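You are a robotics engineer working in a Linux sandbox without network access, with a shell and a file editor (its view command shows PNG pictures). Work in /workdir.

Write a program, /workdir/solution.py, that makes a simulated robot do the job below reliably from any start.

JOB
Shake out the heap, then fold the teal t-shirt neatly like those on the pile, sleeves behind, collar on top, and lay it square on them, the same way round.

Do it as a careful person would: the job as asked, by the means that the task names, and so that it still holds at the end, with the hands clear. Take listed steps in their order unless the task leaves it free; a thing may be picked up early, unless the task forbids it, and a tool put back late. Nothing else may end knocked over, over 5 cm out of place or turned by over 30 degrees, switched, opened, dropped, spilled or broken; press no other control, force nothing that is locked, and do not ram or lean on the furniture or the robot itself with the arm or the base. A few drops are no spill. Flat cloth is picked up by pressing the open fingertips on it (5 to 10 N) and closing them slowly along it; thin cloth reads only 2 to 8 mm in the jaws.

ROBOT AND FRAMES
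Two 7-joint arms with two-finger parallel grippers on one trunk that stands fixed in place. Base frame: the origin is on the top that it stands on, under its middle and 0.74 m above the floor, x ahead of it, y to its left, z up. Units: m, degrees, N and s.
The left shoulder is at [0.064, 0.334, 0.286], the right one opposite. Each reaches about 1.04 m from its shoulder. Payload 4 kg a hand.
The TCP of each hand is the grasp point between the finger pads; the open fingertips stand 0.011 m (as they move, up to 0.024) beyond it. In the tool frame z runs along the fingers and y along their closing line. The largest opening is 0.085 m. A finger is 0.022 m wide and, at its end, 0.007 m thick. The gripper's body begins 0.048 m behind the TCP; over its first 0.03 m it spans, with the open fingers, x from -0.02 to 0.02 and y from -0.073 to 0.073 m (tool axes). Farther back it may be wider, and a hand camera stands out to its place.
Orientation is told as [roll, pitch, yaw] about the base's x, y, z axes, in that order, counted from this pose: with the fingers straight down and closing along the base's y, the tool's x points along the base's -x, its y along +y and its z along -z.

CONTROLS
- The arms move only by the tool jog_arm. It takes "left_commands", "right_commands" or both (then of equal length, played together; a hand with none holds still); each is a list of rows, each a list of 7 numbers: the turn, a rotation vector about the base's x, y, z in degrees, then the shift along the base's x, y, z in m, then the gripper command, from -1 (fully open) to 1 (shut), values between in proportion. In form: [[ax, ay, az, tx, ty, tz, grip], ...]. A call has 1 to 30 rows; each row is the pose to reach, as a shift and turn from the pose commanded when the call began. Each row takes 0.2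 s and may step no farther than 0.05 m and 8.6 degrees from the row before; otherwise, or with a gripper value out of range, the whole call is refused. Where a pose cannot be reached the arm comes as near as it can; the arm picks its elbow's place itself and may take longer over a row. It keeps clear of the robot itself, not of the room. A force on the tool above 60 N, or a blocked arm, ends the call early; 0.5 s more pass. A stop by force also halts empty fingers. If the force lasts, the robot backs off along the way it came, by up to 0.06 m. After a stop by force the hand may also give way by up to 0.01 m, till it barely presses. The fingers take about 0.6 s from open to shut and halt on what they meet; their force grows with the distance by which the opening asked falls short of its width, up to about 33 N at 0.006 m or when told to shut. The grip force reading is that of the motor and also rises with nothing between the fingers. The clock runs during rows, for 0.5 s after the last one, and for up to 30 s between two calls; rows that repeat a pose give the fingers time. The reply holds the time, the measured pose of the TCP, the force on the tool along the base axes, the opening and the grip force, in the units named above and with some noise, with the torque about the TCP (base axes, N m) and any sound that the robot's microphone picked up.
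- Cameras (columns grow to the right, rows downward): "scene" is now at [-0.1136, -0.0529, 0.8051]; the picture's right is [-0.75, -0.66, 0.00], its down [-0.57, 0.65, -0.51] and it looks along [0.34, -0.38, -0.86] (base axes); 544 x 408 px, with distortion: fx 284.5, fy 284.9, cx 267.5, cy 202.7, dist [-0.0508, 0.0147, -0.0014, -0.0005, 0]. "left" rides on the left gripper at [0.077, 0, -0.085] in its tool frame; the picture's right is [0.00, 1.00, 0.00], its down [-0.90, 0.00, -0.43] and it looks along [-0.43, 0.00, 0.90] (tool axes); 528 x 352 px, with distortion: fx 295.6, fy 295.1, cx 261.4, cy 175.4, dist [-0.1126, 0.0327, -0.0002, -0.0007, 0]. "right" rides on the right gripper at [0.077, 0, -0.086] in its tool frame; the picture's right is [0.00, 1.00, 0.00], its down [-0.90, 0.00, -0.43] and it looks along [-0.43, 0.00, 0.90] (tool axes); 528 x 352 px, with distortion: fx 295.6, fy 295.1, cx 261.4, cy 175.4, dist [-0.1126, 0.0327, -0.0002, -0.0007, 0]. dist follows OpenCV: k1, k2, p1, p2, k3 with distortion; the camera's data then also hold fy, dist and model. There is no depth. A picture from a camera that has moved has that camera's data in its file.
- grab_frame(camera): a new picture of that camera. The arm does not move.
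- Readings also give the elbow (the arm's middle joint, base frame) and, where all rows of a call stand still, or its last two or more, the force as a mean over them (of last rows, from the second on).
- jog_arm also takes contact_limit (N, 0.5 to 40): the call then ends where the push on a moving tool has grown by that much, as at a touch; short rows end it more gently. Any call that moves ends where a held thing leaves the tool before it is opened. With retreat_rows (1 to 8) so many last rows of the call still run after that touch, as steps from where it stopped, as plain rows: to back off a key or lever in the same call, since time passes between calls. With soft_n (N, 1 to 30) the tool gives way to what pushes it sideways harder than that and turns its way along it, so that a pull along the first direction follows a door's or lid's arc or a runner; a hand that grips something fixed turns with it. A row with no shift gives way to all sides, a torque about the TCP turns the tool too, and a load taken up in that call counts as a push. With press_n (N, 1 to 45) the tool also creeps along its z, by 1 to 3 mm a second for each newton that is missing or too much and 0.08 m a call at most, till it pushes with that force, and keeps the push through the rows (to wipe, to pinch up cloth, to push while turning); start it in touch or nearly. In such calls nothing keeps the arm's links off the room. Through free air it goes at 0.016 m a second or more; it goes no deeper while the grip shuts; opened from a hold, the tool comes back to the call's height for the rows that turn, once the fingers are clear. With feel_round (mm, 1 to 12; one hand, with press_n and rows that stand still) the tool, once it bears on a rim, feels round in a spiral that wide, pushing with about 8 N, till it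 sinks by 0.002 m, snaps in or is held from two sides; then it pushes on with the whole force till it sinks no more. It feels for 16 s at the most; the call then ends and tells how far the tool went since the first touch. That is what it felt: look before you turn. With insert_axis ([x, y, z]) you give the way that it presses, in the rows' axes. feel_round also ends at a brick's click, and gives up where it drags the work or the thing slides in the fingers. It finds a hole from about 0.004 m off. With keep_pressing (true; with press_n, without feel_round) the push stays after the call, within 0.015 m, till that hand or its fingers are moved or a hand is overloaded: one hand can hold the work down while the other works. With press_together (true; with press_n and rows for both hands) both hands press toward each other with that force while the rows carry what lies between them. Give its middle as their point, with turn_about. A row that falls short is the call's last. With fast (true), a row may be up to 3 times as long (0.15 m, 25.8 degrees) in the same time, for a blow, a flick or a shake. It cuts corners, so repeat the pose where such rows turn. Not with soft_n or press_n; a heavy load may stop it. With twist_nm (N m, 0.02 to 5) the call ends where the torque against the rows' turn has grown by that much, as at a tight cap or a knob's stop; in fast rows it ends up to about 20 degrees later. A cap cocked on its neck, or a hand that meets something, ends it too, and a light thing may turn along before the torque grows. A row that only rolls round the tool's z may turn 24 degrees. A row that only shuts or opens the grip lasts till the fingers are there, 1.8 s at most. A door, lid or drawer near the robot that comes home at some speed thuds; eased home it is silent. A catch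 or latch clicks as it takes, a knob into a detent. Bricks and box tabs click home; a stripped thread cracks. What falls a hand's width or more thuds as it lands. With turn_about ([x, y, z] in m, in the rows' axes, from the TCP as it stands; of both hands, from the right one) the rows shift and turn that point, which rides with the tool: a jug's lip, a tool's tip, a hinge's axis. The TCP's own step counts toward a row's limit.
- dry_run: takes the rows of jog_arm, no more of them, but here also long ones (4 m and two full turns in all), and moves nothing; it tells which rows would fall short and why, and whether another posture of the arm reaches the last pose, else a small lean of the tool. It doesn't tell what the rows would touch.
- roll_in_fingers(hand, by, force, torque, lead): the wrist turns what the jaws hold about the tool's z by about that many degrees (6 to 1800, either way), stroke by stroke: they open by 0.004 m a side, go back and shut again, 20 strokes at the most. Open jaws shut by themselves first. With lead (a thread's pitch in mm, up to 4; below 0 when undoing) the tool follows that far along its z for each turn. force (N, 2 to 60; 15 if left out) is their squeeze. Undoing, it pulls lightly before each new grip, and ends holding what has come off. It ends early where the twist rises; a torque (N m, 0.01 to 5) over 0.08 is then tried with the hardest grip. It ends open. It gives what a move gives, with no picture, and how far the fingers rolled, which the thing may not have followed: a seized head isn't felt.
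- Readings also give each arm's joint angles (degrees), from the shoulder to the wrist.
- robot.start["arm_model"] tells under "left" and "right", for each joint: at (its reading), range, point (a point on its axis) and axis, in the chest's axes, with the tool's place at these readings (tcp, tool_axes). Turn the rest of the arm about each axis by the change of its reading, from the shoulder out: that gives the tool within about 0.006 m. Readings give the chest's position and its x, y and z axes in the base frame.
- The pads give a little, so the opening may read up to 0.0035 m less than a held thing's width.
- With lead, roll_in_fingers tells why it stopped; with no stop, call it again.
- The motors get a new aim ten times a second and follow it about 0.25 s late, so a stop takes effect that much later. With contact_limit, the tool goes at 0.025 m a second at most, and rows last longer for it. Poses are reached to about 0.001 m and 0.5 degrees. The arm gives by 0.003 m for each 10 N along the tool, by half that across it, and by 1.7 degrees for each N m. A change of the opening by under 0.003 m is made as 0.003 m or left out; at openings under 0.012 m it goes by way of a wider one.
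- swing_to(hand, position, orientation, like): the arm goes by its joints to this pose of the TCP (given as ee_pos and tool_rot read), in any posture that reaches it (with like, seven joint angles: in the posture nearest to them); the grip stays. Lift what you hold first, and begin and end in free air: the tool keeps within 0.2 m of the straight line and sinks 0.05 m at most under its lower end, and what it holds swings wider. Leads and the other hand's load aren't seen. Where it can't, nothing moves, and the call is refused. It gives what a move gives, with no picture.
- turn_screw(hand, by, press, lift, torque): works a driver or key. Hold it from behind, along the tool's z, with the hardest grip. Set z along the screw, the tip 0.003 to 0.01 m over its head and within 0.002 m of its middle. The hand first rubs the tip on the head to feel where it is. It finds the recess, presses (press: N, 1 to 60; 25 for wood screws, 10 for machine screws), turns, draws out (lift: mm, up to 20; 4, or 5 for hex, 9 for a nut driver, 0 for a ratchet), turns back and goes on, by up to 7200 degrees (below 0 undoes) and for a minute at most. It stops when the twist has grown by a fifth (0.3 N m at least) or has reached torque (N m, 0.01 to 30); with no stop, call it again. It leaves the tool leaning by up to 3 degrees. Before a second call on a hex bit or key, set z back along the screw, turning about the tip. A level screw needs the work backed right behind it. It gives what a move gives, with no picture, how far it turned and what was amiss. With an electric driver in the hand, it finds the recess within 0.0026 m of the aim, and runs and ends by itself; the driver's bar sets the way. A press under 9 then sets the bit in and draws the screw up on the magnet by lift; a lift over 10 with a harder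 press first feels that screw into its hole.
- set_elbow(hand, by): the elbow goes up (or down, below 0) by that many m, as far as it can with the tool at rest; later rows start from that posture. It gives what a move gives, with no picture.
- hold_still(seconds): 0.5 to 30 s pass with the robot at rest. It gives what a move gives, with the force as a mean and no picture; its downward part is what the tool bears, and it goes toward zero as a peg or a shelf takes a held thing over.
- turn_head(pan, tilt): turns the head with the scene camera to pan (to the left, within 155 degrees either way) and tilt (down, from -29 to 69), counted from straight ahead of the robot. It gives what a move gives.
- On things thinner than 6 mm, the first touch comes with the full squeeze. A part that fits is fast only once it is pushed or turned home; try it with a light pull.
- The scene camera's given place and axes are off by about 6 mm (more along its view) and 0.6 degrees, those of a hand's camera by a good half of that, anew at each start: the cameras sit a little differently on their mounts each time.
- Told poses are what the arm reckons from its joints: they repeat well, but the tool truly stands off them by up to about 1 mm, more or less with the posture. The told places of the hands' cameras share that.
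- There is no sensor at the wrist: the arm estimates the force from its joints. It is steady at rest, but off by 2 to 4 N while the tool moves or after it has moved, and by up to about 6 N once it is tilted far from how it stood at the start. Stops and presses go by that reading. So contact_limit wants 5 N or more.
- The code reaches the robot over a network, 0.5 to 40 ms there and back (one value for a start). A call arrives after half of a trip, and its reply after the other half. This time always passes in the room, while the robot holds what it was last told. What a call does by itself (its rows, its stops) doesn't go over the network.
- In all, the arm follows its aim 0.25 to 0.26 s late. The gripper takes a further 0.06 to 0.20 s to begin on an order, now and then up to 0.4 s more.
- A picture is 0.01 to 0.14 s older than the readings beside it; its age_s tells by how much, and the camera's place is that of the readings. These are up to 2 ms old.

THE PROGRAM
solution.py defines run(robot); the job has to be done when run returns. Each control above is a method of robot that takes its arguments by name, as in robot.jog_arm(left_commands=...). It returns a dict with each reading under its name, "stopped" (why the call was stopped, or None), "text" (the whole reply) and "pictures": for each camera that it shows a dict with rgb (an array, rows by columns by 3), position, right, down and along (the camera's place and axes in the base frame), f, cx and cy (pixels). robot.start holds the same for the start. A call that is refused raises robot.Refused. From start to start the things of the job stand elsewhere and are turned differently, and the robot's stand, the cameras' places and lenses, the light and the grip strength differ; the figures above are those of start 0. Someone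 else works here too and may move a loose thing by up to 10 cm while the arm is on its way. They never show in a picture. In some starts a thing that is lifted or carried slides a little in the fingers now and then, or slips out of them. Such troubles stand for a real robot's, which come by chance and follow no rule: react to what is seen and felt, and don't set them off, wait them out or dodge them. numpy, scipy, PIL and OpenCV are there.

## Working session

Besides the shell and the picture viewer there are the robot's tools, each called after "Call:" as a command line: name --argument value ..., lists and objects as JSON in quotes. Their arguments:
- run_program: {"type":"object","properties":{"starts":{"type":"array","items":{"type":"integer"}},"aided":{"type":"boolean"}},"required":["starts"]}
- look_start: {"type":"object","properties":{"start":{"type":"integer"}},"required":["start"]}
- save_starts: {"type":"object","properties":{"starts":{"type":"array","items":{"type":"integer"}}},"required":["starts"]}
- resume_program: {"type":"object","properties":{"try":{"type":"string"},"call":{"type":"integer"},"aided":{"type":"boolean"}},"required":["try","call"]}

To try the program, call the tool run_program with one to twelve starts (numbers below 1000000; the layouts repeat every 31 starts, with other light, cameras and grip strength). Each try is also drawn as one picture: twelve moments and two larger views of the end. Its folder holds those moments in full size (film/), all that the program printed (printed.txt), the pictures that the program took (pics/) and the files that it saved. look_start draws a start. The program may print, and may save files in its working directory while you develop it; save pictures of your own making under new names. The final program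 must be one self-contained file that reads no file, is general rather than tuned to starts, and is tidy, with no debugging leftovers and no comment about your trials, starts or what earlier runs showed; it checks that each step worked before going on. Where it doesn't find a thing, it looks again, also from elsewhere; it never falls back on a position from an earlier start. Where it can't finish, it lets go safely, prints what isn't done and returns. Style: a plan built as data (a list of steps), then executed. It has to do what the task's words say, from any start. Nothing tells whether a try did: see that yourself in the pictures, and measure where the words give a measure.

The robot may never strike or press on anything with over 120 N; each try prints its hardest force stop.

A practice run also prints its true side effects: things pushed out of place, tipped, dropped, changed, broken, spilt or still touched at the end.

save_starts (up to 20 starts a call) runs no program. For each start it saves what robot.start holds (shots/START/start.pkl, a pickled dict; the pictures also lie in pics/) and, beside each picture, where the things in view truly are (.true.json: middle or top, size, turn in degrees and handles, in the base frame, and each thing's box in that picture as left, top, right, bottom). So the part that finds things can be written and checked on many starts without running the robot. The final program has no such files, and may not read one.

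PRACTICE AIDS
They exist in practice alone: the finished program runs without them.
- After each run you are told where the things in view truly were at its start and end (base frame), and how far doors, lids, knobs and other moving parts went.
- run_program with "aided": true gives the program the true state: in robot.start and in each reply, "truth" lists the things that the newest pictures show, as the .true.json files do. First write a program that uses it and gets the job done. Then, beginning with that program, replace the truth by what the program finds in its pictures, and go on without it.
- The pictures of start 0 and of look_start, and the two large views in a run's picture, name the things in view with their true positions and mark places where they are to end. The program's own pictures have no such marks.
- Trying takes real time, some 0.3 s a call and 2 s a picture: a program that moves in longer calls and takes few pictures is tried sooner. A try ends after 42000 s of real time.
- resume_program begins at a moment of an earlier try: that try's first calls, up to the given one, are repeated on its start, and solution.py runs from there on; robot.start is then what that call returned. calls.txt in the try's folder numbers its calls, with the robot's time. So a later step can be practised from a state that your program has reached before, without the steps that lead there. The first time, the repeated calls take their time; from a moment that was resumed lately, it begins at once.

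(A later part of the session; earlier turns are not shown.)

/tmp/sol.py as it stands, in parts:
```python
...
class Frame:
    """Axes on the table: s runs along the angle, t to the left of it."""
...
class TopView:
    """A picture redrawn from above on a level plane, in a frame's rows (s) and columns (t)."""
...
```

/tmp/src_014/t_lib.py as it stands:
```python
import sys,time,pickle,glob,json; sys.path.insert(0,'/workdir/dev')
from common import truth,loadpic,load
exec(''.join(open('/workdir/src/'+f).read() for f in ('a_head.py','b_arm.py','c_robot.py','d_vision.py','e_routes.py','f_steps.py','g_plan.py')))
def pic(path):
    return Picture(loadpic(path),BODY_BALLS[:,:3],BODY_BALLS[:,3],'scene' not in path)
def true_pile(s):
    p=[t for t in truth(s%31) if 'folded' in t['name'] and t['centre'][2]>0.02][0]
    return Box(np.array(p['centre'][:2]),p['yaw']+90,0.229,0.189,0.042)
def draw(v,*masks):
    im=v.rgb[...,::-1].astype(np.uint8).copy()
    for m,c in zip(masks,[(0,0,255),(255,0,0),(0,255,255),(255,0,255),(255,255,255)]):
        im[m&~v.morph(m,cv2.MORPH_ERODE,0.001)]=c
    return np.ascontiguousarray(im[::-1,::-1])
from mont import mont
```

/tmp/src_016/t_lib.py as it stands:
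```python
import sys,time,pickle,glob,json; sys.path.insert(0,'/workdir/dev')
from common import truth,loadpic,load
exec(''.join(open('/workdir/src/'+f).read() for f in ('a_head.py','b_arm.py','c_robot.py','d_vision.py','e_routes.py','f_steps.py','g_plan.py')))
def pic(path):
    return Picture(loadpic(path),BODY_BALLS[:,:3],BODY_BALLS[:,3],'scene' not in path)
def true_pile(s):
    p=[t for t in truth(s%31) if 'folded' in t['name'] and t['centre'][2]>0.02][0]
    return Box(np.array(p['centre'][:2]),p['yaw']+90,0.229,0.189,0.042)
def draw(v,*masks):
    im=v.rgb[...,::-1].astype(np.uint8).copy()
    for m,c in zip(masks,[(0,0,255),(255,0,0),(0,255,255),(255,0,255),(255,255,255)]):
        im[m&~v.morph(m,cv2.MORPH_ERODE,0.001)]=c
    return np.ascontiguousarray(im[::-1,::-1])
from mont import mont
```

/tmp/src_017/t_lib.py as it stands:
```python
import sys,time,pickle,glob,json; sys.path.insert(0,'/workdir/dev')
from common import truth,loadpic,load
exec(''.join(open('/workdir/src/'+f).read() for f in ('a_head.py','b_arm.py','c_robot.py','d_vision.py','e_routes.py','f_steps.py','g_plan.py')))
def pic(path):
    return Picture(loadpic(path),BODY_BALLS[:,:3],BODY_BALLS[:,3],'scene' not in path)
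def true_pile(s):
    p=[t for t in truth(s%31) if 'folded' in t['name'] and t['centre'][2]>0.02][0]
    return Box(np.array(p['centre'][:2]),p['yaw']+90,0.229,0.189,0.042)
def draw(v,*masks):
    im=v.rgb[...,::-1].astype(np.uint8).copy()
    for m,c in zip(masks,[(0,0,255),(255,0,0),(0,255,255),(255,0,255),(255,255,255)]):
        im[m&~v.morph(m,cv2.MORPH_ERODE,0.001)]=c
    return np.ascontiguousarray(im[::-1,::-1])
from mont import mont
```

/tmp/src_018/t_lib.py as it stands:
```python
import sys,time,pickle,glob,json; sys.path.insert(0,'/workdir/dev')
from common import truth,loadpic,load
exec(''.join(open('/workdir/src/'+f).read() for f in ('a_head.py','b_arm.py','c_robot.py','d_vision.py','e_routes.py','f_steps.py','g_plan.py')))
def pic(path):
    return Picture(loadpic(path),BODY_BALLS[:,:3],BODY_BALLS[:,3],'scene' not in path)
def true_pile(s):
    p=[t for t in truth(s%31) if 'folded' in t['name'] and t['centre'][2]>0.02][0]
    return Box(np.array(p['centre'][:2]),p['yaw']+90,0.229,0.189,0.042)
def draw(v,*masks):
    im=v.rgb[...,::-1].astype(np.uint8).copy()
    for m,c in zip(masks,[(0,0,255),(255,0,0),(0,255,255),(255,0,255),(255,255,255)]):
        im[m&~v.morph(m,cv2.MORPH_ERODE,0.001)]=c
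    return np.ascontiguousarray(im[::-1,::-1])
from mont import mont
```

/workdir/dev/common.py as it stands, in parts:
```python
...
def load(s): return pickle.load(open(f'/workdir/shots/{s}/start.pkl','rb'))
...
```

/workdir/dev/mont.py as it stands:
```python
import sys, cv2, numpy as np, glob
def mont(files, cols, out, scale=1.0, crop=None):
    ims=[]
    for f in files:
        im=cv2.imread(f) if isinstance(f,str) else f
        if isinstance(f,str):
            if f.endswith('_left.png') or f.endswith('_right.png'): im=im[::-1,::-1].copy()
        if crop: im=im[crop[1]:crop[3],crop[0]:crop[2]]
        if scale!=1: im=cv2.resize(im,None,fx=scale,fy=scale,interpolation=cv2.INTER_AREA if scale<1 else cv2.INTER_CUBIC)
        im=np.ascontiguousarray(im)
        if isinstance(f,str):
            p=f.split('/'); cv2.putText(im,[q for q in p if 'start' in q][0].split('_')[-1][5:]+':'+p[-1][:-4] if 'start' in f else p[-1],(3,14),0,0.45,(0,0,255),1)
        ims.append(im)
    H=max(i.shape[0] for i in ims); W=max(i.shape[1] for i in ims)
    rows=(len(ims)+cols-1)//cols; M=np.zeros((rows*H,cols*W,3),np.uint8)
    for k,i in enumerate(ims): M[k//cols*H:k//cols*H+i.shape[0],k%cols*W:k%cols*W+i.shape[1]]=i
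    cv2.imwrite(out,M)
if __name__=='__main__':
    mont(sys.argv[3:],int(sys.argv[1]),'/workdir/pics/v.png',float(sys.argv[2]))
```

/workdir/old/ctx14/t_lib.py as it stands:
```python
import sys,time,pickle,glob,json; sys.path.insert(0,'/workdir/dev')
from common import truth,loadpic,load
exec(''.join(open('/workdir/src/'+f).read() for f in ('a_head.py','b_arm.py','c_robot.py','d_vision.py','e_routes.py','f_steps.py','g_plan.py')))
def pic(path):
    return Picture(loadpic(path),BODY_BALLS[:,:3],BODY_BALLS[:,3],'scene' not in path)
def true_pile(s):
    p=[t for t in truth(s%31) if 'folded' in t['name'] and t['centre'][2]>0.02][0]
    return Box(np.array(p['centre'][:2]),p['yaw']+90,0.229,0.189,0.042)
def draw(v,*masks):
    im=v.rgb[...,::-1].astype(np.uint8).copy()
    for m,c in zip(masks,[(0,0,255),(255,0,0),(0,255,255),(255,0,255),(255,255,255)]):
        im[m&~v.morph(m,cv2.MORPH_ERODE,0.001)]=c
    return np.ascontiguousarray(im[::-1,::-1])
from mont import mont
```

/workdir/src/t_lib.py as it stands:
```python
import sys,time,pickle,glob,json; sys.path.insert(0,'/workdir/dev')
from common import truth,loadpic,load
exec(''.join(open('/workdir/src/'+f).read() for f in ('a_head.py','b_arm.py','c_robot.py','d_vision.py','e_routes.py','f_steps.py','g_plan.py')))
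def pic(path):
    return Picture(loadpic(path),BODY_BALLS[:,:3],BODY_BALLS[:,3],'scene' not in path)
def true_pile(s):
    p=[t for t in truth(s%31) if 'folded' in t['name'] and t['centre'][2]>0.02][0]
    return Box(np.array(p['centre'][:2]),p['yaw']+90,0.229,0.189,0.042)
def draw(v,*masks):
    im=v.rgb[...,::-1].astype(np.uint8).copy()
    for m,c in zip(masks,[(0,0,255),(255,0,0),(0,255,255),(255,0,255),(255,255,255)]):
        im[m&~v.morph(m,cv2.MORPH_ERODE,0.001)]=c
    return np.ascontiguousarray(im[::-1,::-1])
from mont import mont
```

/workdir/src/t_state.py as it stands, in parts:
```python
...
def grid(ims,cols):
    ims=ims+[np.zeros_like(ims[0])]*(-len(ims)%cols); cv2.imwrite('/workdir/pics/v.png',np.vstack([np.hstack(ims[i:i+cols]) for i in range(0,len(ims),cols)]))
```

View /workdir/runs/028_start355/film.png

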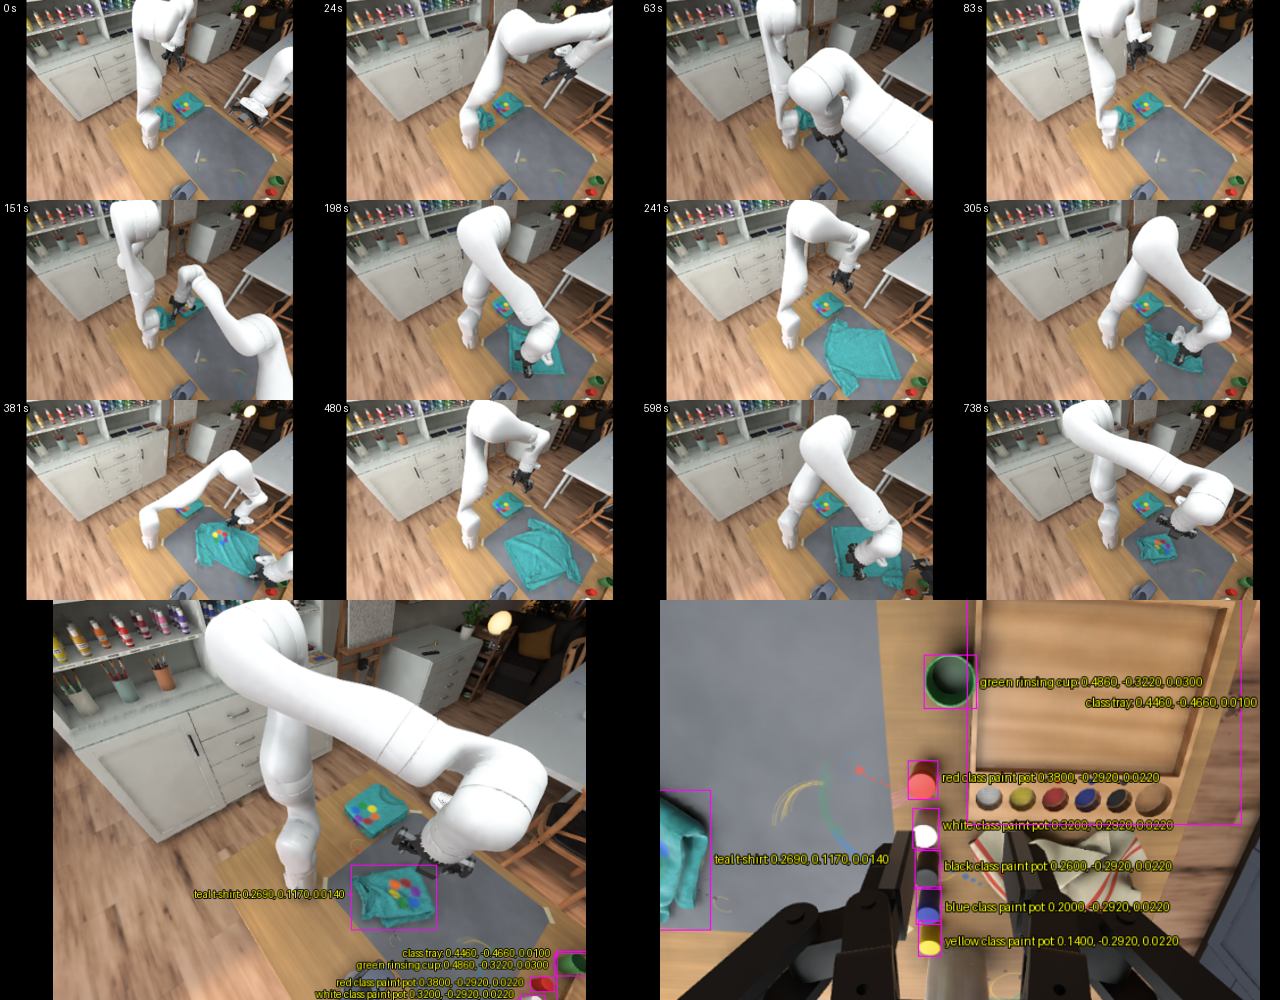

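```bash
cd /workdir; cat dev/common.py | head -40; python3 - <<'P'
import json,glob
for s in range(31):
    T={}
    for f in glob.glob(f'/workdir/shots/{s}/pics/*.true.json'):
        d=json.load(open(f)); d=d if isinstance(d,list) else d.get('things',d)
        for t in d:
            if 'shirt' not in t['name']: T[t['name']]=[round(x,2) for x in (t.get('centre') or t.get('top'))[:2]]
    print(s,T)
P
```

```text
import numpy as np, cv2, pickle, json
def project(p, P):
    d = np.asarray(P,float) - np.asarray(p['position'])
    z = d @ np.asarray(p['along']); z=np.where(z>1e-3,z,np.nan)
    x = d @ np.asarray(p['right'])/z; y = d @ np.asarray(p['down'])/z
    k1,k2,p1,p2,k3 = p['dist']; r2=x*x+y*y
    s=1+k1*r2+k2*r2*r2+k3*r2**3
    xd=x*s+2*p1*x*y+p2*(r2+2*x*x); yd=y*s+p1*(r2+2*y*y)+2*p2*x*y
    return np.stack([p['f']*xd+p['cx'],p['fy']*yd+p['cy']],-1)
def ortho(p,x0,x1,y0,y1,res,z=0):
    xs=np.arange(x1,x0,-res); ys=np.arange(y1,y0,-res)
    X,Y=np.meshgrid(xs,ys,indexing='ij')
    uv=np.nan_to_num(project(p,np.stack([X,Y,np.full_like(X,z)],-1)),nan=-1).astype(np.float32)
    return cv2.remap(p['rgb'],uv[...,0],uv[...,1],cv2.INTER_CUBIC)
def load(s): return pickle.load(open(f'/workdir/shots/{s}/start.pkl','rb'))
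def truth(s):
    out={}
    for c in ('scene','left','right'):
        for t in json.load(open(f'/workdir/shots/{s}/pics/000_{c}.true.json'))['things']:
            out[(t['name'],tuple(t['centre']))]=t
    return list(out.values())
def loadpic(path):
    p=json.load(open(path.replace('.png','.json'))); p['rgb']=cv2.imread(path)[...,::-1].copy()
    for k in ('position','right','down','along','dist'): p[k]=np.array(p[k],float)
    return p
0 {}
1 {}
2 {}
3 {}
4 {}
5 {}
6 {}
7 {}
8 {}
9 {}
10 {}
11 {}
12 {}
13 {}
14 {'green rinsing cup': [0.45, -0.28], 'red class paint pot': [0.38, -0.29]}
15 {}
16 {}
17 {}
18 {}
19 {}
20 {}
21 {}
22 {}
23 {}
24 {}
25 {}
26 {}
27 {}
28 {}
29 {}
30 {}
```

```bash
cd /workdir/src; cat > /tmp/t.py <<'P'
from t_lib import *
ims=[]
for s in range(31):
    f=glob.glob(f'/workdir/shots/{s}/pics/*scene.png')[0]
    v=TopView(pic(f),Frame(np.array([0.3,0.0]),0.0),0.0,half=0.75,cell=0.005)
    im=draw(v); cv2.putText(im,str(s),(2,16),0,0.6,(0,0,255),2); ims.append(im)
ims+=[ims[0]*0]*5
cv2.imwrite('/workdir/pics/v.png',np.vstack([np.hstack(ims[i:i+6]) for i in range(0,36,6)]))
P
PYTHONPATH=.:../dev:$PYTHONPATH python3 /tmp/t.py
```

```text
(no output)
```

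View /workdir/pics/v.png

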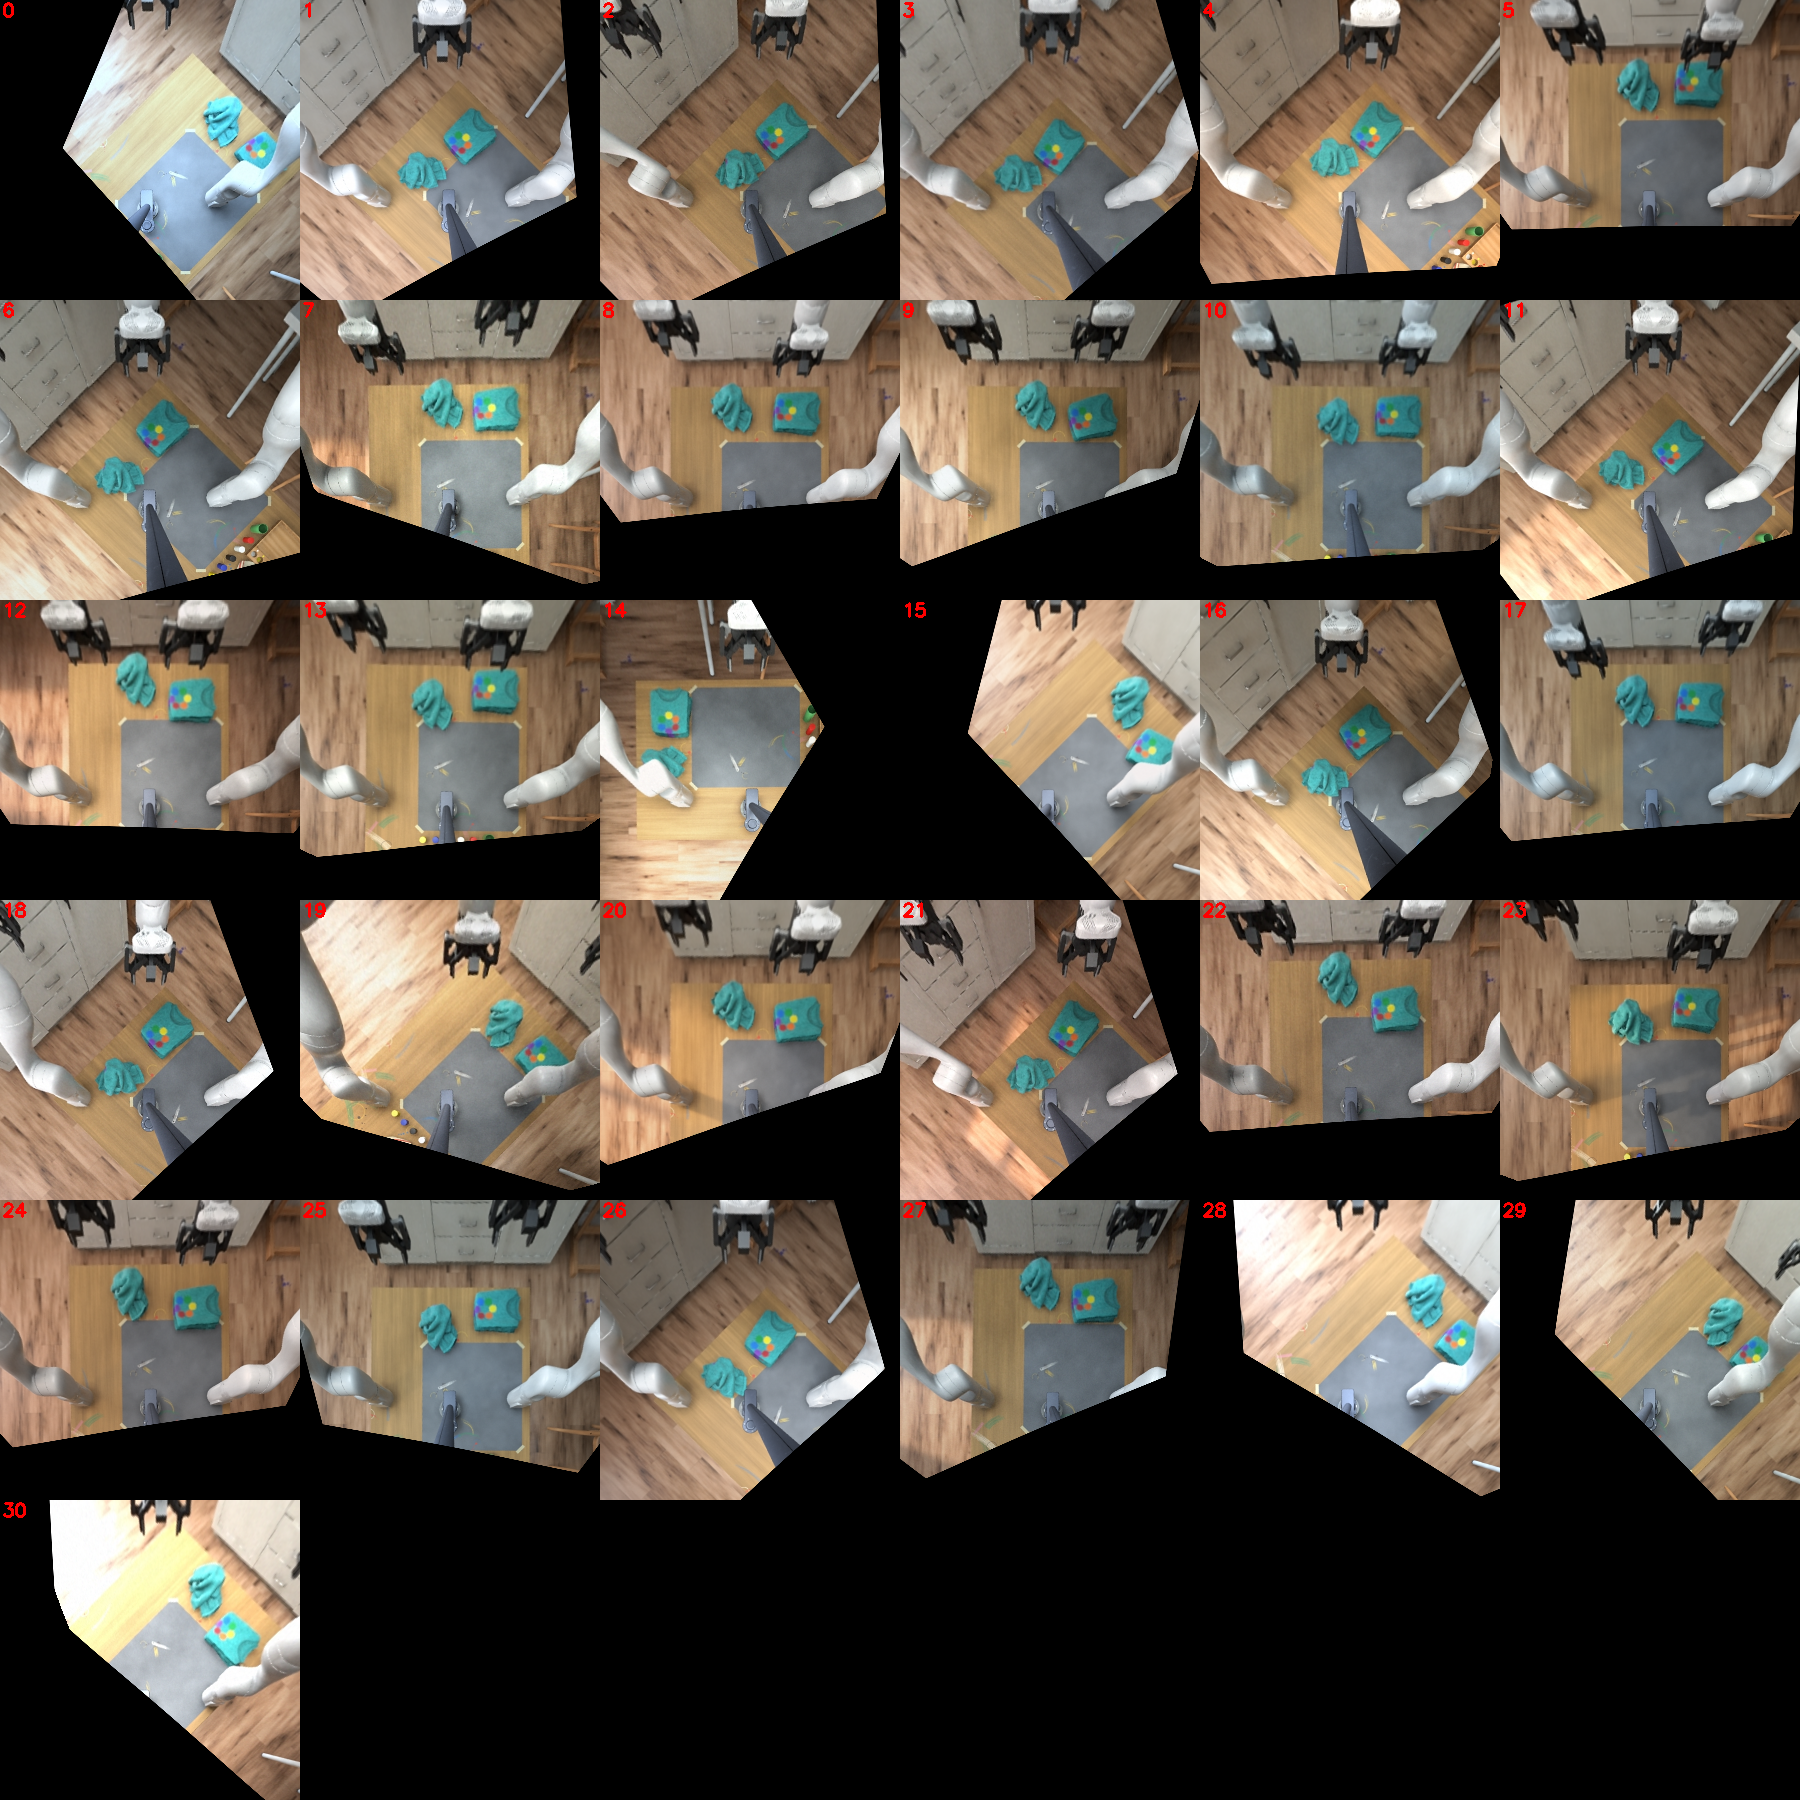

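```bash
cd /workdir; grep -E 'STEP|route|box|pile' runs/028_start355/log.txt | sed -n '/STEP half/,$p' | head -16 | cut -c1-170;  grep -E 'STEP|route|box|pile|lays' runs/028_start360/log.txt | sed -n '/STEP unstack/,$p' | cut -c1-150 | head -50; grep -E 'lays' runs/028_start360/log.txt runs/028_start370/log.txt | cut -c1-330; python3 dev/mont.py 4 0.9 runs/028_start357/v0[5-8]*.png runs/028_start357/v1[0-5]*.png runs/028_start344/v05*.png runs/028_start359/v05*.png
```

```text
 654.0  3835 STEP half after call 230
 654.0  3835    route 12.5 r at [0.524, -0.178] yaw 411 lean 24/24 l at [0.601, -0.088] yaw 411 lean 12/22
 685.0  4026 STEP fetch after call 239
 695.1  4034    box [0.474, 0.385] -1.128 0.218 0.184 sticks 0.0
 695.1  4034    pile [0.474, 0.385] -1.128 0.218 0.184 0.04
 695.1  4034 STEP size after call 243
 698.7  4036    box [0.26, 0.115] 150.731 0.232 0.175 sticks 0.0
 698.7  4037 STEP stack after call 246
 698.7  4037    route 313.2 r at [0.313, 0.015] yaw 211 lean 6/59 l at [0.372, 0.119] yaw 451 lean 6/19
 701.8  4039 STEP size after call 247
 704.6  4042    box [0.26, 0.114] 150.731 0.231 0.175 sticks 0.0
 704.6  4042 STEP stack after call 250
 704.6  4042    route 312.5 r at [0.313, 0.014] yaw 211 lean 6/59 l at [0.372, 0.119] yaw 451 lean 6/19
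 707.1  4044 STEP size after call 251
 707.8  4045    box [0.26, 0.114] 150.731 0.231 0.175 sticks 0.0
 707.8  4045 STEP stack after call 253
 375.3  2309 STEP unstack after call 138
 375.3  2309    route 11.9 r at [0.41, -0.385] yaw -49 lean 18/42 l at [0.332, -0.294] yaw -49 lean 18/35
 415.2  2742 STEP unfold after call 152
 415.2  2748    route 12.1 l at [0.194, -0.011] yaw 50 lean 12/28 r at [0.173, -0.137] yaw 290 lean 12/12
 461.6  3030 STEP shake after call 165
 476.6  3041    route 3.7 l at [0.646, -0.075] yaw 204 lean 12/30 r at [0.499, -0.277] yaw 234 lean 0/19
 516.6  3340 STEP room after call 182
 516.6  3340    route 0.0 r at [0.407, -0.308] yaw 41 lean 25/25
 536.8  3363 STEP spread after call 187
 540.9  3368    route 12.4 l at [0.273, -0.094] yaw 312 lean 0/35 r at [0.383, -0.268] yaw 302 lean 0/28
 575.5  3607 STEP measure after call 202
 586.6  3615 STEP left side after call 206
 586.6  3615    route 3.5 r at [0.509, -0.305] yaw 355 lean 6/35 l at [0.199, -0.234] yaw 355 lean 12/35
 611.8  3692 STEP right side after call 219
 611.8  3692    route 1.6 r at [0.54, 0.022] yaw 355 lean 0/35 l at [0.265, 0.069] yaw 355 lean 0/24
 636.6  3790 STEP trim after call 232
 636.6  3790 STEP half after call 232
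 636.6  3791    route 9.9 r at [0.584, -0.223] yaw 275 lean 0/35 l at [0.614, -0.101] yaw 440 lean 12/22
 669.3  4000 STEP fetch after call 242
 673.5  4004    box [0.227, -0.471] -137.593 0.217 0.184 sticks 0.0
 673.5  4004    pile [0.227, -0.471] -137.593 0.217 0.184 0.046
 673.5  4004    route 2.0 r at [0.121, -0.568] yaw -138 lean 25/31
 689.8  4016    box [0.297, -0.4] -137.389 0.216 0.184 sticks 0.0
 689.8  4016    pile [0.297, -0.4] -137.389 0.216 0.184 0.046
 689.8  4016 STEP size after call 250
 702.4  4025    box [0.227, -0.091] 180.233 0.227 0.177 sticks 0.0
 702.4  4025 STEP stack after call 254
 702.4  4026    route 13.9 r at [0.322, -0.137] yaw 272 lean 12/25 l at [0.318, -0.017] yaw 272 lean 24/44
 731.6  4239 STEP check after call 264
 753.2  4254 TROUBLE it lies off the pile's edges -> top l w0.0304 g0 z0.270 F[-1.9, 1.5, 0.8] r w0.0853 g0 z0.247 F[-1.2, 0.9, -0.4]
 754.9  4255 STEP top after call 274
 763.4  4261 STEP stack after call 277
 763.4  4261    route 13.7 r at [0.399, -0.382] yaw -48 lean 12/18 l at [0.319, -0.293] yaw -48 lean 24/44
 794.5  4444 STEP check after call 287
runs/028_start360/log.txt:  86.9   239    lays {True: ([0.156, 0.132], -39.222, True, 0.43, 32.554), False: ([0.66, -0.146], 170.778, False, 0.43, 22.521), 'shaken': ([0.265, -0.117], 10.778, True, 0.29, 12.845)} place [0.301, -0.403]
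runs/028_start370/log.txt:  87.0   238    lays {True: ([0.197, 0.041], -42.908, True, 0.43, 103.608), False: ([0.536, -0.328], 127.092, False, 0.43, 30.773), 'shaken': ([0.261, -0.154], 47.092, True, 0.29, 11.695)} place [0.218, -0.524]
runs/028_start370/log.txt: 404.1  2765    lays {True: ([0.117, 0.011], -23.206, True, 0.43, 100.598), False: ([0.538, -0.33], 126.794, False, 0.43, 32.53), 'shaken': ([0.263, -0.155], 46.794, True, 0.29, 11.576)} place [0.218, -0.524]
runs/028_start370/log.txt: 441.3  2832    lays {True: ([0.117, 0.011], -23.206, True, 0.43, 100.598), False: ([0.538, -0.33], 126.794, False, 0.43, 32.53), 'shaken': ([0.263, -0.155], 46.794, True, 0.29, 11.576)} place [0.218, -0.524]
runs/028_start370/log.txt: 477.5  2903    lays {True: ([0.117, 0.011], -23.206, True, 0.43, 100.598), False: ([0.538, -0.33], 126.794, False, 0.43, 32.53), 'shaken': ([0.263, -0.155], 46.794, True, 0.29, 11.576)} place [0.218, -0.524]
runs/028_start370/log.txt: 513.6  2961    lays {True: ([0.117, 0.011], -23.206, True, 0.43, 100.598), False: ([0.538, -0.33], 126.794, False, 0.43, 32.53), 'shaken': ([0.263, -0.155], 46.794, True, 0.29, 11.576)} place [0.218, -0.524]
runs/028_start370/log.txt: 549.6  3025    lays {True: ([0.117, 0.011], -23.206, True, 0.43, 100.598), False: ([0.538, -0.33], 126.794, False, 0.43, 32.53), 'shaken': ([0.263, -0.155], 46.794, True, 0.29, 11.576)} place [0.218, -0.524]
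runs/028_start370/log.txt: 585.8  3099    lays {True: ([0.117, 0.011], -23.206, True, 0.43, 100.598), False: ([0.538, -0.33], 126.794, False, 0.43, 32.53), 'shaken': ([0.263, -0.155], 46.794, True, 0.29, 11.576)} place [0.218, -0.524]
runs/028_start370/log.txt: 622.0  3174    lays {True: ([0.117, 0.011], -23.206, True, 0.43, 100.598), False: ([0.538, -0.33], 126.794, False, 0.43, 32.53), 'shaken': ([0.263, -0.155], 46.794, True, 0.29, 11.576)} place [0.218, -0.524]
runs/028_start370/log.txt: 658.2  3255    lays {True: ([0.117, 0.011], -23.206, True, 0.43, 100.598), False: ([0.538, -0.33], 126.794, False, 0.43, 32.53), 'shaken': ([0.263, -0.155], 46.794, True, 0.29, 11.576)} place [0.218, -0.524]
runs/028_start370/log.txt: 694.4  3320    lays {True: ([0.117, 0.011], -23.206, True, 0.43, 100.598), False: ([0.538, -0.33], 126.794, False, 0.43, 32.53), 'shaken': ([0.263, -0.155], 46.794, True, 0.29, 11.576)} place [0.218, -0.524]
runs/028_start370/log.txt: 730.6  3391    lays {True: ([0.117, 0.011], -23.206, True, 0.43, 100.598), False: ([0.538, -0.33], 126.794, False, 0.43, 32.53), 'shaken': ([0.263, -0.155], 46.794, True, 0.29, 11.576)} place [0.218, -0.524]
runs/028_start370/log.txt: 766.8  3455    lays {True: ([0.117, 0.011], -23.206, True, 0.43, 100.598), False: ([0.538, -0.33], 126.794, False, 0.43, 32.53), 'shaken': ([0.263, -0.155], 46.794, True, 0.29, 11.576)} place [0.218, -0.524]
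```

View /workdir/pics/v.png

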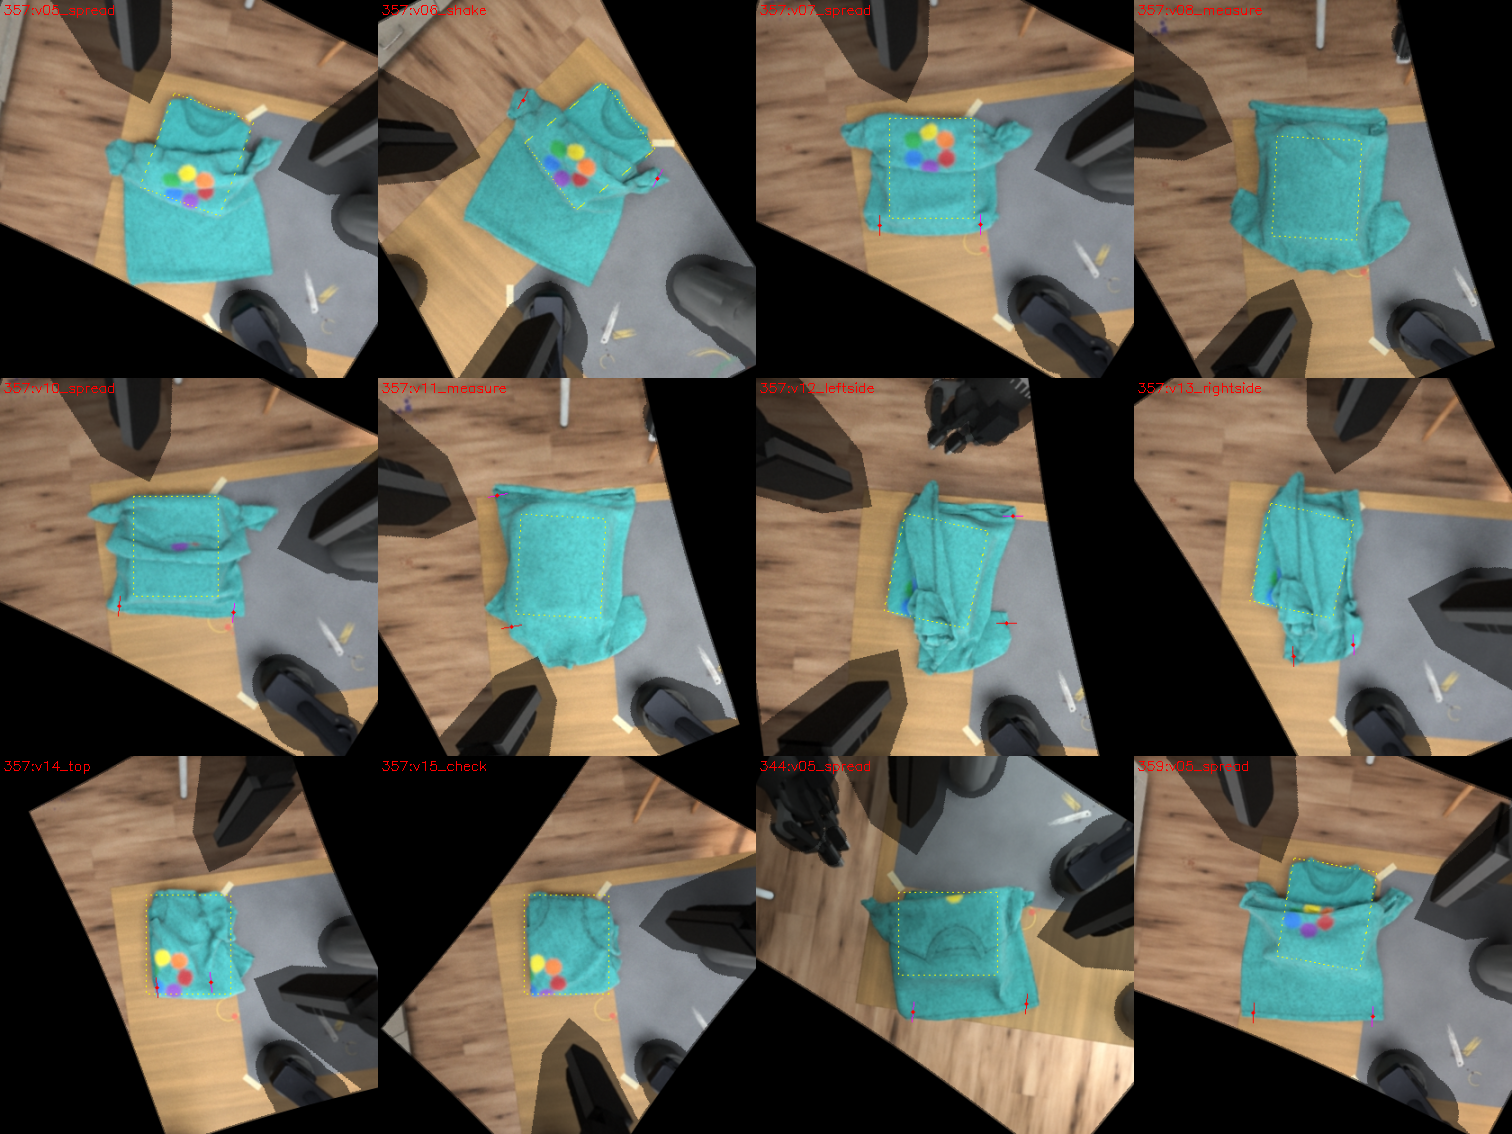

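```bash
cd /workdir; for s in 349 357 360 369; do echo == $s; sed -n '/STEP unfold/,/STEP spread/p' runs/028_start$s/log.txt | grep -E 'pinched|regrip|taut|TROUBLE|STOP' | cut -c1-150|head -8; done; python3 dev/mont.py 6 0.65 $(ls runs/028_start349/v*.png | sed -n '/unstack/,$p' | head -12)  $(ls runs/028_start360/v*.png | sed -n '/unstack/,$p' | head -4) $(ls runs/028_start369/v*.png | sed -n '/unstack/,$p' | head -8) $(ls runs/028_start355/v*.png | sed -n '6,17p'); grep -h -A12 'STEP measure' runs/02[578]*/log.txt | grep -B1 'STEP left' | grep outline | cut -c22-
```

```text
== 349
 464.2  2950    regrip l w0.0023 g23 z0.029 F[-0.5, -0.1, 7.1] r w0.0032 g7 z0.028 F[0.7, 0.5, 2.7]
 464.2  2950    pinched l w0.0023 g23 z0.029 F[-0.5, -0.1, 7.1] r w0.0032 g7 z0.028 F[0.7, 0.5, 2.7]
 469.7  3007    STOP jog_arm stopped in row 3 (left hand): the force on the tool changed by as much as was asked; the commanded pose now lies on the 
 469.7  3007    taut 0.185 l w0.0023 g23 z0.463 F[1.7, -3.4, 0.6] r w0.0023 g4 z0.463 F[-0.6, 3.5, 0.6]
 521.4  3184    pinched l w0.0075 g13 z0.029 F[0.1, -1.7, 7.3] r w0.0035 g23 z0.027 F[-1.2, 0.0, 6.8]
 527.7  3277    STOP jog_arm stopped in row 3 (right hand): the force on the tool changed by as much as was asked; the commanded pose now lies on the
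 528.9  3292    STOP jog_arm stopped in row 1 (right hand): the force on the tool changed by as much as was asked; the commanded pose now lies on the
 528.9  3292 TROUBLE the shirt slipped out as it was drawn taut -> shake l w0.0000 g18 z0.431 F[-0.2, -1.1, 0.7] r w0.0035 g22 z0.430 F[0.1, 0.5, 0.6]
== 357
 583.6  4039 TROUBLE the right hand caught no cloth -> None l w0.0024 g37 z0.065 F[-1.3, 3.5, 5.8] r w0.0000 g30 z0.066 F[-1.5, -0.5, 5.7]
 607.2  4226    regrip l w0.0024 g14 z0.064 F[2.4, 2.3, 6.3] r w0.0036 g42 z0.068 F[-1.1, -0.5, -0.3]
 607.2  4226    pinched l w0.0024 g14 z0.064 F[2.4, 2.3, 6.3] r w0.0036 g42 z0.068 F[-1.1, -0.5, -0.3]
 612.2  4284    STOP jog_arm stopped in row 4 (left hand): the held thing left the tool; the commanded pose is now the measured one
 612.2  4284 TROUBLE the shirt slipped out as it was drawn taut -> shake l w0.0000 g34 z0.460 F[1.2, 1.9, -0.7] r w0.0036 g42 z0.463 F[-0.7, 0.9, -2.3
 651.3  4462    pinched l w0.0032 g42 z0.068 F[2.7, 2.6, 7.3] r w0.0020 g42 z0.039 F[-5.4, -1.1, 3.1]
 658.1  4529    STOP jog_arm stopped in row 3 (right hand): the force on the tool changed by as much as was asked; the commanded pose now lies on the
 659.3  4539    STOP jog_arm stopped in row 1 (left hand): the force on the tool changed by as much as was asked; the commanded pose now lies on the 
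== 360
 444.9  2824    pinched l w0.0036 g27 z0.029 F[-0.7, -3.0, 8.6] r w0.0040 g16 z0.031 F[3.8, 2.6, 6.0]
 449.5  2899    STOP jog_arm stopped in row 2 (left hand): the force on the tool changed by as much as was asked; the commanded pose now lies on the 
 449.5  2899    taut 0.143 l w0.0032 g27 z0.464 F[-2.1, -1.9, 2.1] r w0.0040 g16 z0.463 F[0.3, 4.4, -0.6]
 500.5  3096    pinched l w0.0040 g23 z0.028 F[0.6, 2.1, 7.8] r w0.0048 g27 z0.027 F[-0.4, 1.8, 6.9]
 506.4  3197    STOP jog_arm stopped in row 2 (left hand): the force on the tool changed by as much as was asked; the commanded pose now lies on the 
 507.7  3219    STOP jog_arm stopped in row 1 (right hand): the force on the tool changed by as much as was asked; the commanded pose now lies on the
 507.7  3219    taut 0.302 l w0.0040 g22 z0.430 F[-0.6, -4.8, 0.4] r w0.0048 g27 z0.432 F[-0.9, 5.9, 1.1]
== 369
 511.0  3578    pinched l w0.0033 g43 z0.029 F[0.7, -0.6, 7.4] r w0.0044 g36 z0.028 F[4.0, -0.2, 7.2]
 515.6  3640    STOP jog_arm stopped in row 3 (left hand): the force on the tool changed by as much as was asked; the commanded pose now lies on the 
 515.6  3640    taut 0.142 l w0.0029 g43 z0.460 F[-3.0, -4.5, -1.6] r w0.0040 g35 z0.463 F[4.4, 2.6, -0.5]
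 558.5  3914    regrip l w0.0048 g43 z0.029 F[1.0, -0.8, 3.5] r w0.0068 g12 z0.028 F[1.7, -0.2, 7.1]
 558.5  3914    pinched l w0.0048 g43 z0.029 F[1.0, -0.8, 3.5] r w0.0068 g12 z0.028 F[1.7, -0.2, 7.1]
 564.1  3995    STOP jog_arm stopped in row 1 (left hand): the force on the tool changed by as much as was asked; the commanded pose now lies on the 
 565.3  4011    STOP jog_arm stopped in row 1 (left hand): the force on the tool changed by as much as was asked; the commanded pose now lies on the 
 565.3  4011    taut 0.222 l w0.0048 g43 z0.429 F[-2.9, -2.9, -1.3] r w0.0068 g11 z0.431 F[4.8, 1.9, -0.1]
ne s 0.0 0.441 0.03:-112/104 0.06:-159/137 0.12:-218/194 0.18:-194/154 0.24:-141/149 0.30:-134/147 0.36:-130/146 0.40:-131/147
ne s 0.0 0.418 0.03:-106/106 0.06:-154/152 0.12:-221/220 0.18:-189/189 0.24:-123/147 0.30:-116/138 0.36:-116/146 0.40:-123/160
ne s 0.0 0.418 0.03:-85/108 0.06:-154/155 0.12:-193/210 0.18:-136/178 0.24:-130/152 0.30:-125/149 0.36:-124/145 0.40:-121/145
ne s -0.0 0.429 0.03:-105/99 0.06:-134/145 0.12:-205/208 0.18:-161/193 0.24:-136/150 0.30:-129/142 0.36:-128/142 0.40:-135/150
ne s 0.0 0.443 0.03:-109/90 0.06:-161/137 0.12:-233/194 0.18:-188/183 0.24:-135/150 0.30:-125/148 0.36:-122/147 0.40:-118/154
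ne s 0.0 0.446 0.03:-121/104 0.06:-175/166 0.12:-195/234 0.18:-187/208 0.24:-154/157 0.30:-156/155 0.36:-156/155 0.40:-156/155
ne s -0.0 0.424 0.03:-98/125 0.06:-147/177 0.12:-200/204 0.18:-138/160 0.24:-120/154 0.30:-115/151 0.36:-114/152 0.40:-118/160
ne s 0.0 0.438 0.03:-118/106 0.06:-164/166 0.12:-230/228 0.18:-194/203 0.24:-155/157 0.30:-155/156 0.36:-156/152 0.40:-159/151
ne s 0.0 0.438 0.03:-117/105 0.06:-165/165 0.12:-229/229 0.18:-193/202 0.24:-155/157 0.30:-155/155 0.36:-156/153 0.40:-158/150
ne s -0.0 0.44 0.03:-115/103 0.06:-163/165 0.12:-229/229 0.18:-194/202 0.24:-156/158 0.30:-154/155 0.36:-156/152 0.40:-158/150
ne s 0.0 0.437 0.03:-119/105 0.06:-164/168 0.12:-230/228 0.18:-193/202 0.24:-156/158 0.30:-154/156 0.36:-156/152 0.40:-158/150
ne s 0.0 0.438 0.03:-117/107 0.06:-165/167 0.12:-229/229 0.18:-192/203 0.24:-156/158 0.30:-154/156 0.36:-156/152 0.40:-159/150
ne s 0.0 0.439 0.03:-115/105 0.06:-165/165 0.12:-229/229 0.18:-193/202 0.24:-155/157 0.30:-155/155 0.36:-156/152 0.40:-158/150
ne s 0.0 0.438 0.03:-116/106 0.06:-164/166 0.12:-230/228 0.18:-194/202 0.24:-156/156 0.30:-153/155 0.36:-155/153 0.40:-159/151
ne s -0.0 0.438 0.03:-115/105 0.06:-164/164 0.12:-230/229 0.18:-194/202 0.24:-156/158 0.30:-154/156 0.36:-157/153 0.40:-159/151
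ne s -0.0 0.438 0.03:-117/105 0.06:-165/167 0.12:-230/228 0.18:-194/202 0.24:-156/158 0.30:-154/156 0.36:-156/152 0.40:-158/150
ne s 0.0 0.437 0.03:-119/109 0.06:-167/167 0.12:-231/227 0.18:-194/201 0.24:-155/157 0.30:-155/155 0.36:-156/153 0.40:-158/152
ne s -0.0 0.438 0.03:-115/105 0.06:-163/165 0.12:-230/228 0.18:-193/202 0.24:-156/158 0.30:-154/156 0.36:-157/153 0.40:-159/151
ne s 0.0 0.439 0.03:-115/105 0.06:-163/165 0.12:-228/230 0.18:-192/204 0.24:-155/157 0.30:-153/155 0.36:-156/152 0.40:-158/150
ne s -0.0 0.438 0.03:-116/106 0.06:-163/167 0.12:-231/229 0.18:-194/202 0.24:-156/158 0.30:-155/155 0.36:-157/153 0.40:-158/152
ne s 0.0 0.439 0.03:-106/113 0.06:-168/144 0.12:-238/181 0.18:-192/172 0.24:-132/150 0.30:-123/153 0.36:-124/153 0.40:-116/158
ne s 0.0 0.421 0.03:-119/95 0.06:-157/151 0.12:-216/198 0.18:-179/187 0.24:-141/140 0.30:-139/127 0.36:-143/125 0.40:-144/130
ne s -0.0 0.432 0.03:-113/87 0.06:-153/141 0.12:-220/205 0.18:-184/195 0.24:-146/147 0.30:-141/134 0.36:-146/133 0.40:-150/133
ne s -0.0 0.436 0.03:-115/76 0.06:-155/95 0.12:-222/173 0.18:-182/175 0.24:-122/136 0.30:-127/126 0.36:-148/119 0.40:-143/116
ne s 0.0 0.424 0.03:-116/100 0.06:-173/127 0.12:-234/186 0.18:-190/150 0.24:-143/137 0.30:-135/131 0.36:-136/140 0.40:-148/147
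ne s -0.0 0.417 0.03:-125/110 0.06:-174/155 0.12:-233/211 0.18:-185/186 0.24:-135/135 0.30:-143/135 0.36:-151/151 0.40:-152/154
ne s -0.0 0.42 0.03:-121/99 0.06:-159/155 0.12:-209/195 0.18:-138/178 0.24:-136/142 0.30:-143/148 0.36:-155/152 0.40:-146/156
ne s -0.0 0.425 0.03:-116/94 0.06:-167/153 0.12:-213/211 0.18:-134/191 0.24:-139/139 0.30:-150/136 0.36:-162/144 0.40:-154/143
ne s 0.0 0.428 0.03:-119/95 0.06:-158/124 0.12:-210/175 0.18:-175/169 0.24:-136/142 0.30:-140/146 0.36:-147/152 0.40:-152/154
ne s 0.0 0.408 0.03:-122/98 0.06:-167/133 0.12:-216/196 0.18:-138/175 0.24:-139/141 0.30:-144/143 0.36:-151/155 0.40:-152/154
ne s 0.0 0.413 0.03:-100/126 0.06:-165/176 0.12:-189/203 0.18:-133/157 0.24:-118/151 0.30:-124/157 0.36:-138/161 0.40:-141/163
ne s -0.0 0.438 0.03:-114/102 0.06:-164/152 0.12:-230/217 0.18:-194/200 0.24:-157/160 0.30:-156/159 0.36:-160/156 0.40:-161/152
ne s 0.0 0.431 0.03:-131/103 0.06:-186/164 0.12:-196/200 0.18:-152/174 0.24:-154/160 0.30:-158/158 0.36:-160/156 0.40:-167/155
ne s -0.0 0.415 0.03:-131/99 0.06:-184/158 0.12:-214/194 0.18:-141/190 0.24:-141/136 0.30:-147/144 0.36:-157/149 0.40:-158/150
ne s 0.0 0.408 0.03:-120/110 0.06:-155/148 0.12:-203/183 0.18:-147/184 0.24:-136/139 0.30:-144/146 0.36:-148/150 0.40:-146/147
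ne s 0.0 0.425 0.03:-125/121 0.06:-182/178 0.12:-193/217 0.18:-128/203 0.24:-127/149 0.30:-133/151 0.36:-141/153 0.40:-138/152
ne s -0.0 0.414 0.03:-113/113 0.06:-161/161 0.12:-228/215 0.18:-184/183 0.24:-138/142 0.30:-138/145 0.36:-155/155 0.40:-155/157
ne s -0.0 0.431 0.03:-127/111 0.06:-176/165 0.12:-198/196 0.18:-159/204 0.24:-159/162 0.30:-159/159 0.36:-159/155 0.40:-163/157
ne s -0.0 0.413 0.03:-128/95 0.06:-184/165 0.12:-197/197 0.18:-144/181 0.24:-145/132 0.30:-152/128 0.36:-159/134 0.40:nan/145
ne s -0.0 0.442 0.03:-111/97 0.06:-141/149 0.12:-211/212 0.18:-184/191 0.24:-152/157 0.30:-155/155 0.36:-156/152 0.40:-158/153
ne s -0.0 0.444 0.03:-112/100 0.06:-155/153 0.12:-223/226 0.18:-189/202 0.24:-154/160 0.30:-158/158 0.36:-160/155 0.40:-163/152
ne s 0.0 0.442 0.03:-116/94 0.06:-170/148 0.12:-194/209 0.18:-159/197 0.24:-153/157 0.30:-155/157 0.36:-157/151 0.40:-161/151
ne s 0.0 0.424 0.03:-126/106 0.06:-173/185 0.12:-198/220 0.18:-157/200 0.24:-158/161 0.30:-158/158 0.36:-161/158 0.40:-161/154
ne s 0.0 0.439 0.03:-124/112 0.06:-172/177 0.12:-184/218 0.18:-154/196 0.24:-158/162 0.30:-159/160 0.36:-161/157 0.40:-166/156
ne s -0.0 0.425 0.03:-99/118 0.06:-130/140 0.12:-129/170 0.18:-99/194 0.24:-114/149 0.30:-139/144 0.36:-154/148 0.40:nan/149
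ne s 0.0 0.417 0.03:-119/97 0.06:-168/127 0.12:-221/182 0.18:-177/161 0.24:-133/139 0.30:-141/145 0.36:-149/151 0.40:-150/151
ne s -0.0 0.442 0.03:-125/125 0.06:-172/177 0.12:-194/210 0.18:-161/199 0.24:-161/161 0.30:-161/160 0.36:-161/161 0.40:-162/161
ne s 0.0 0.447 0.03:-111/81 0.06:-145/147 0.12:-153/189 0.18:-157/190 0.24:-134/156 0.30:-153/154 0.36:-166/152 0.40:-172/147
ne s -0.0 0.433 0.03:-114/118 0.06:-168/178 0.12:-195/199 0.18:-158/178 0.24:-158/158 0.30:-158/158 0.36:-157/157 0.40:-161/159
ne s -0.0 0.431 0.03:-129/121 0.06:-185/179 0.12:-178/194 0.18:-155/161 0.24:-158/158 0.30:-157/157 0.36:-158/158 0.40:-161/158
ne s 0.0 0.428 0.03:-137/109 0.06:-174/168 0.12:-187/197 0.18:-152/199 0.24:-155/160 0.30:-157/158 0.36:-160/154 0.40:-166/154
```

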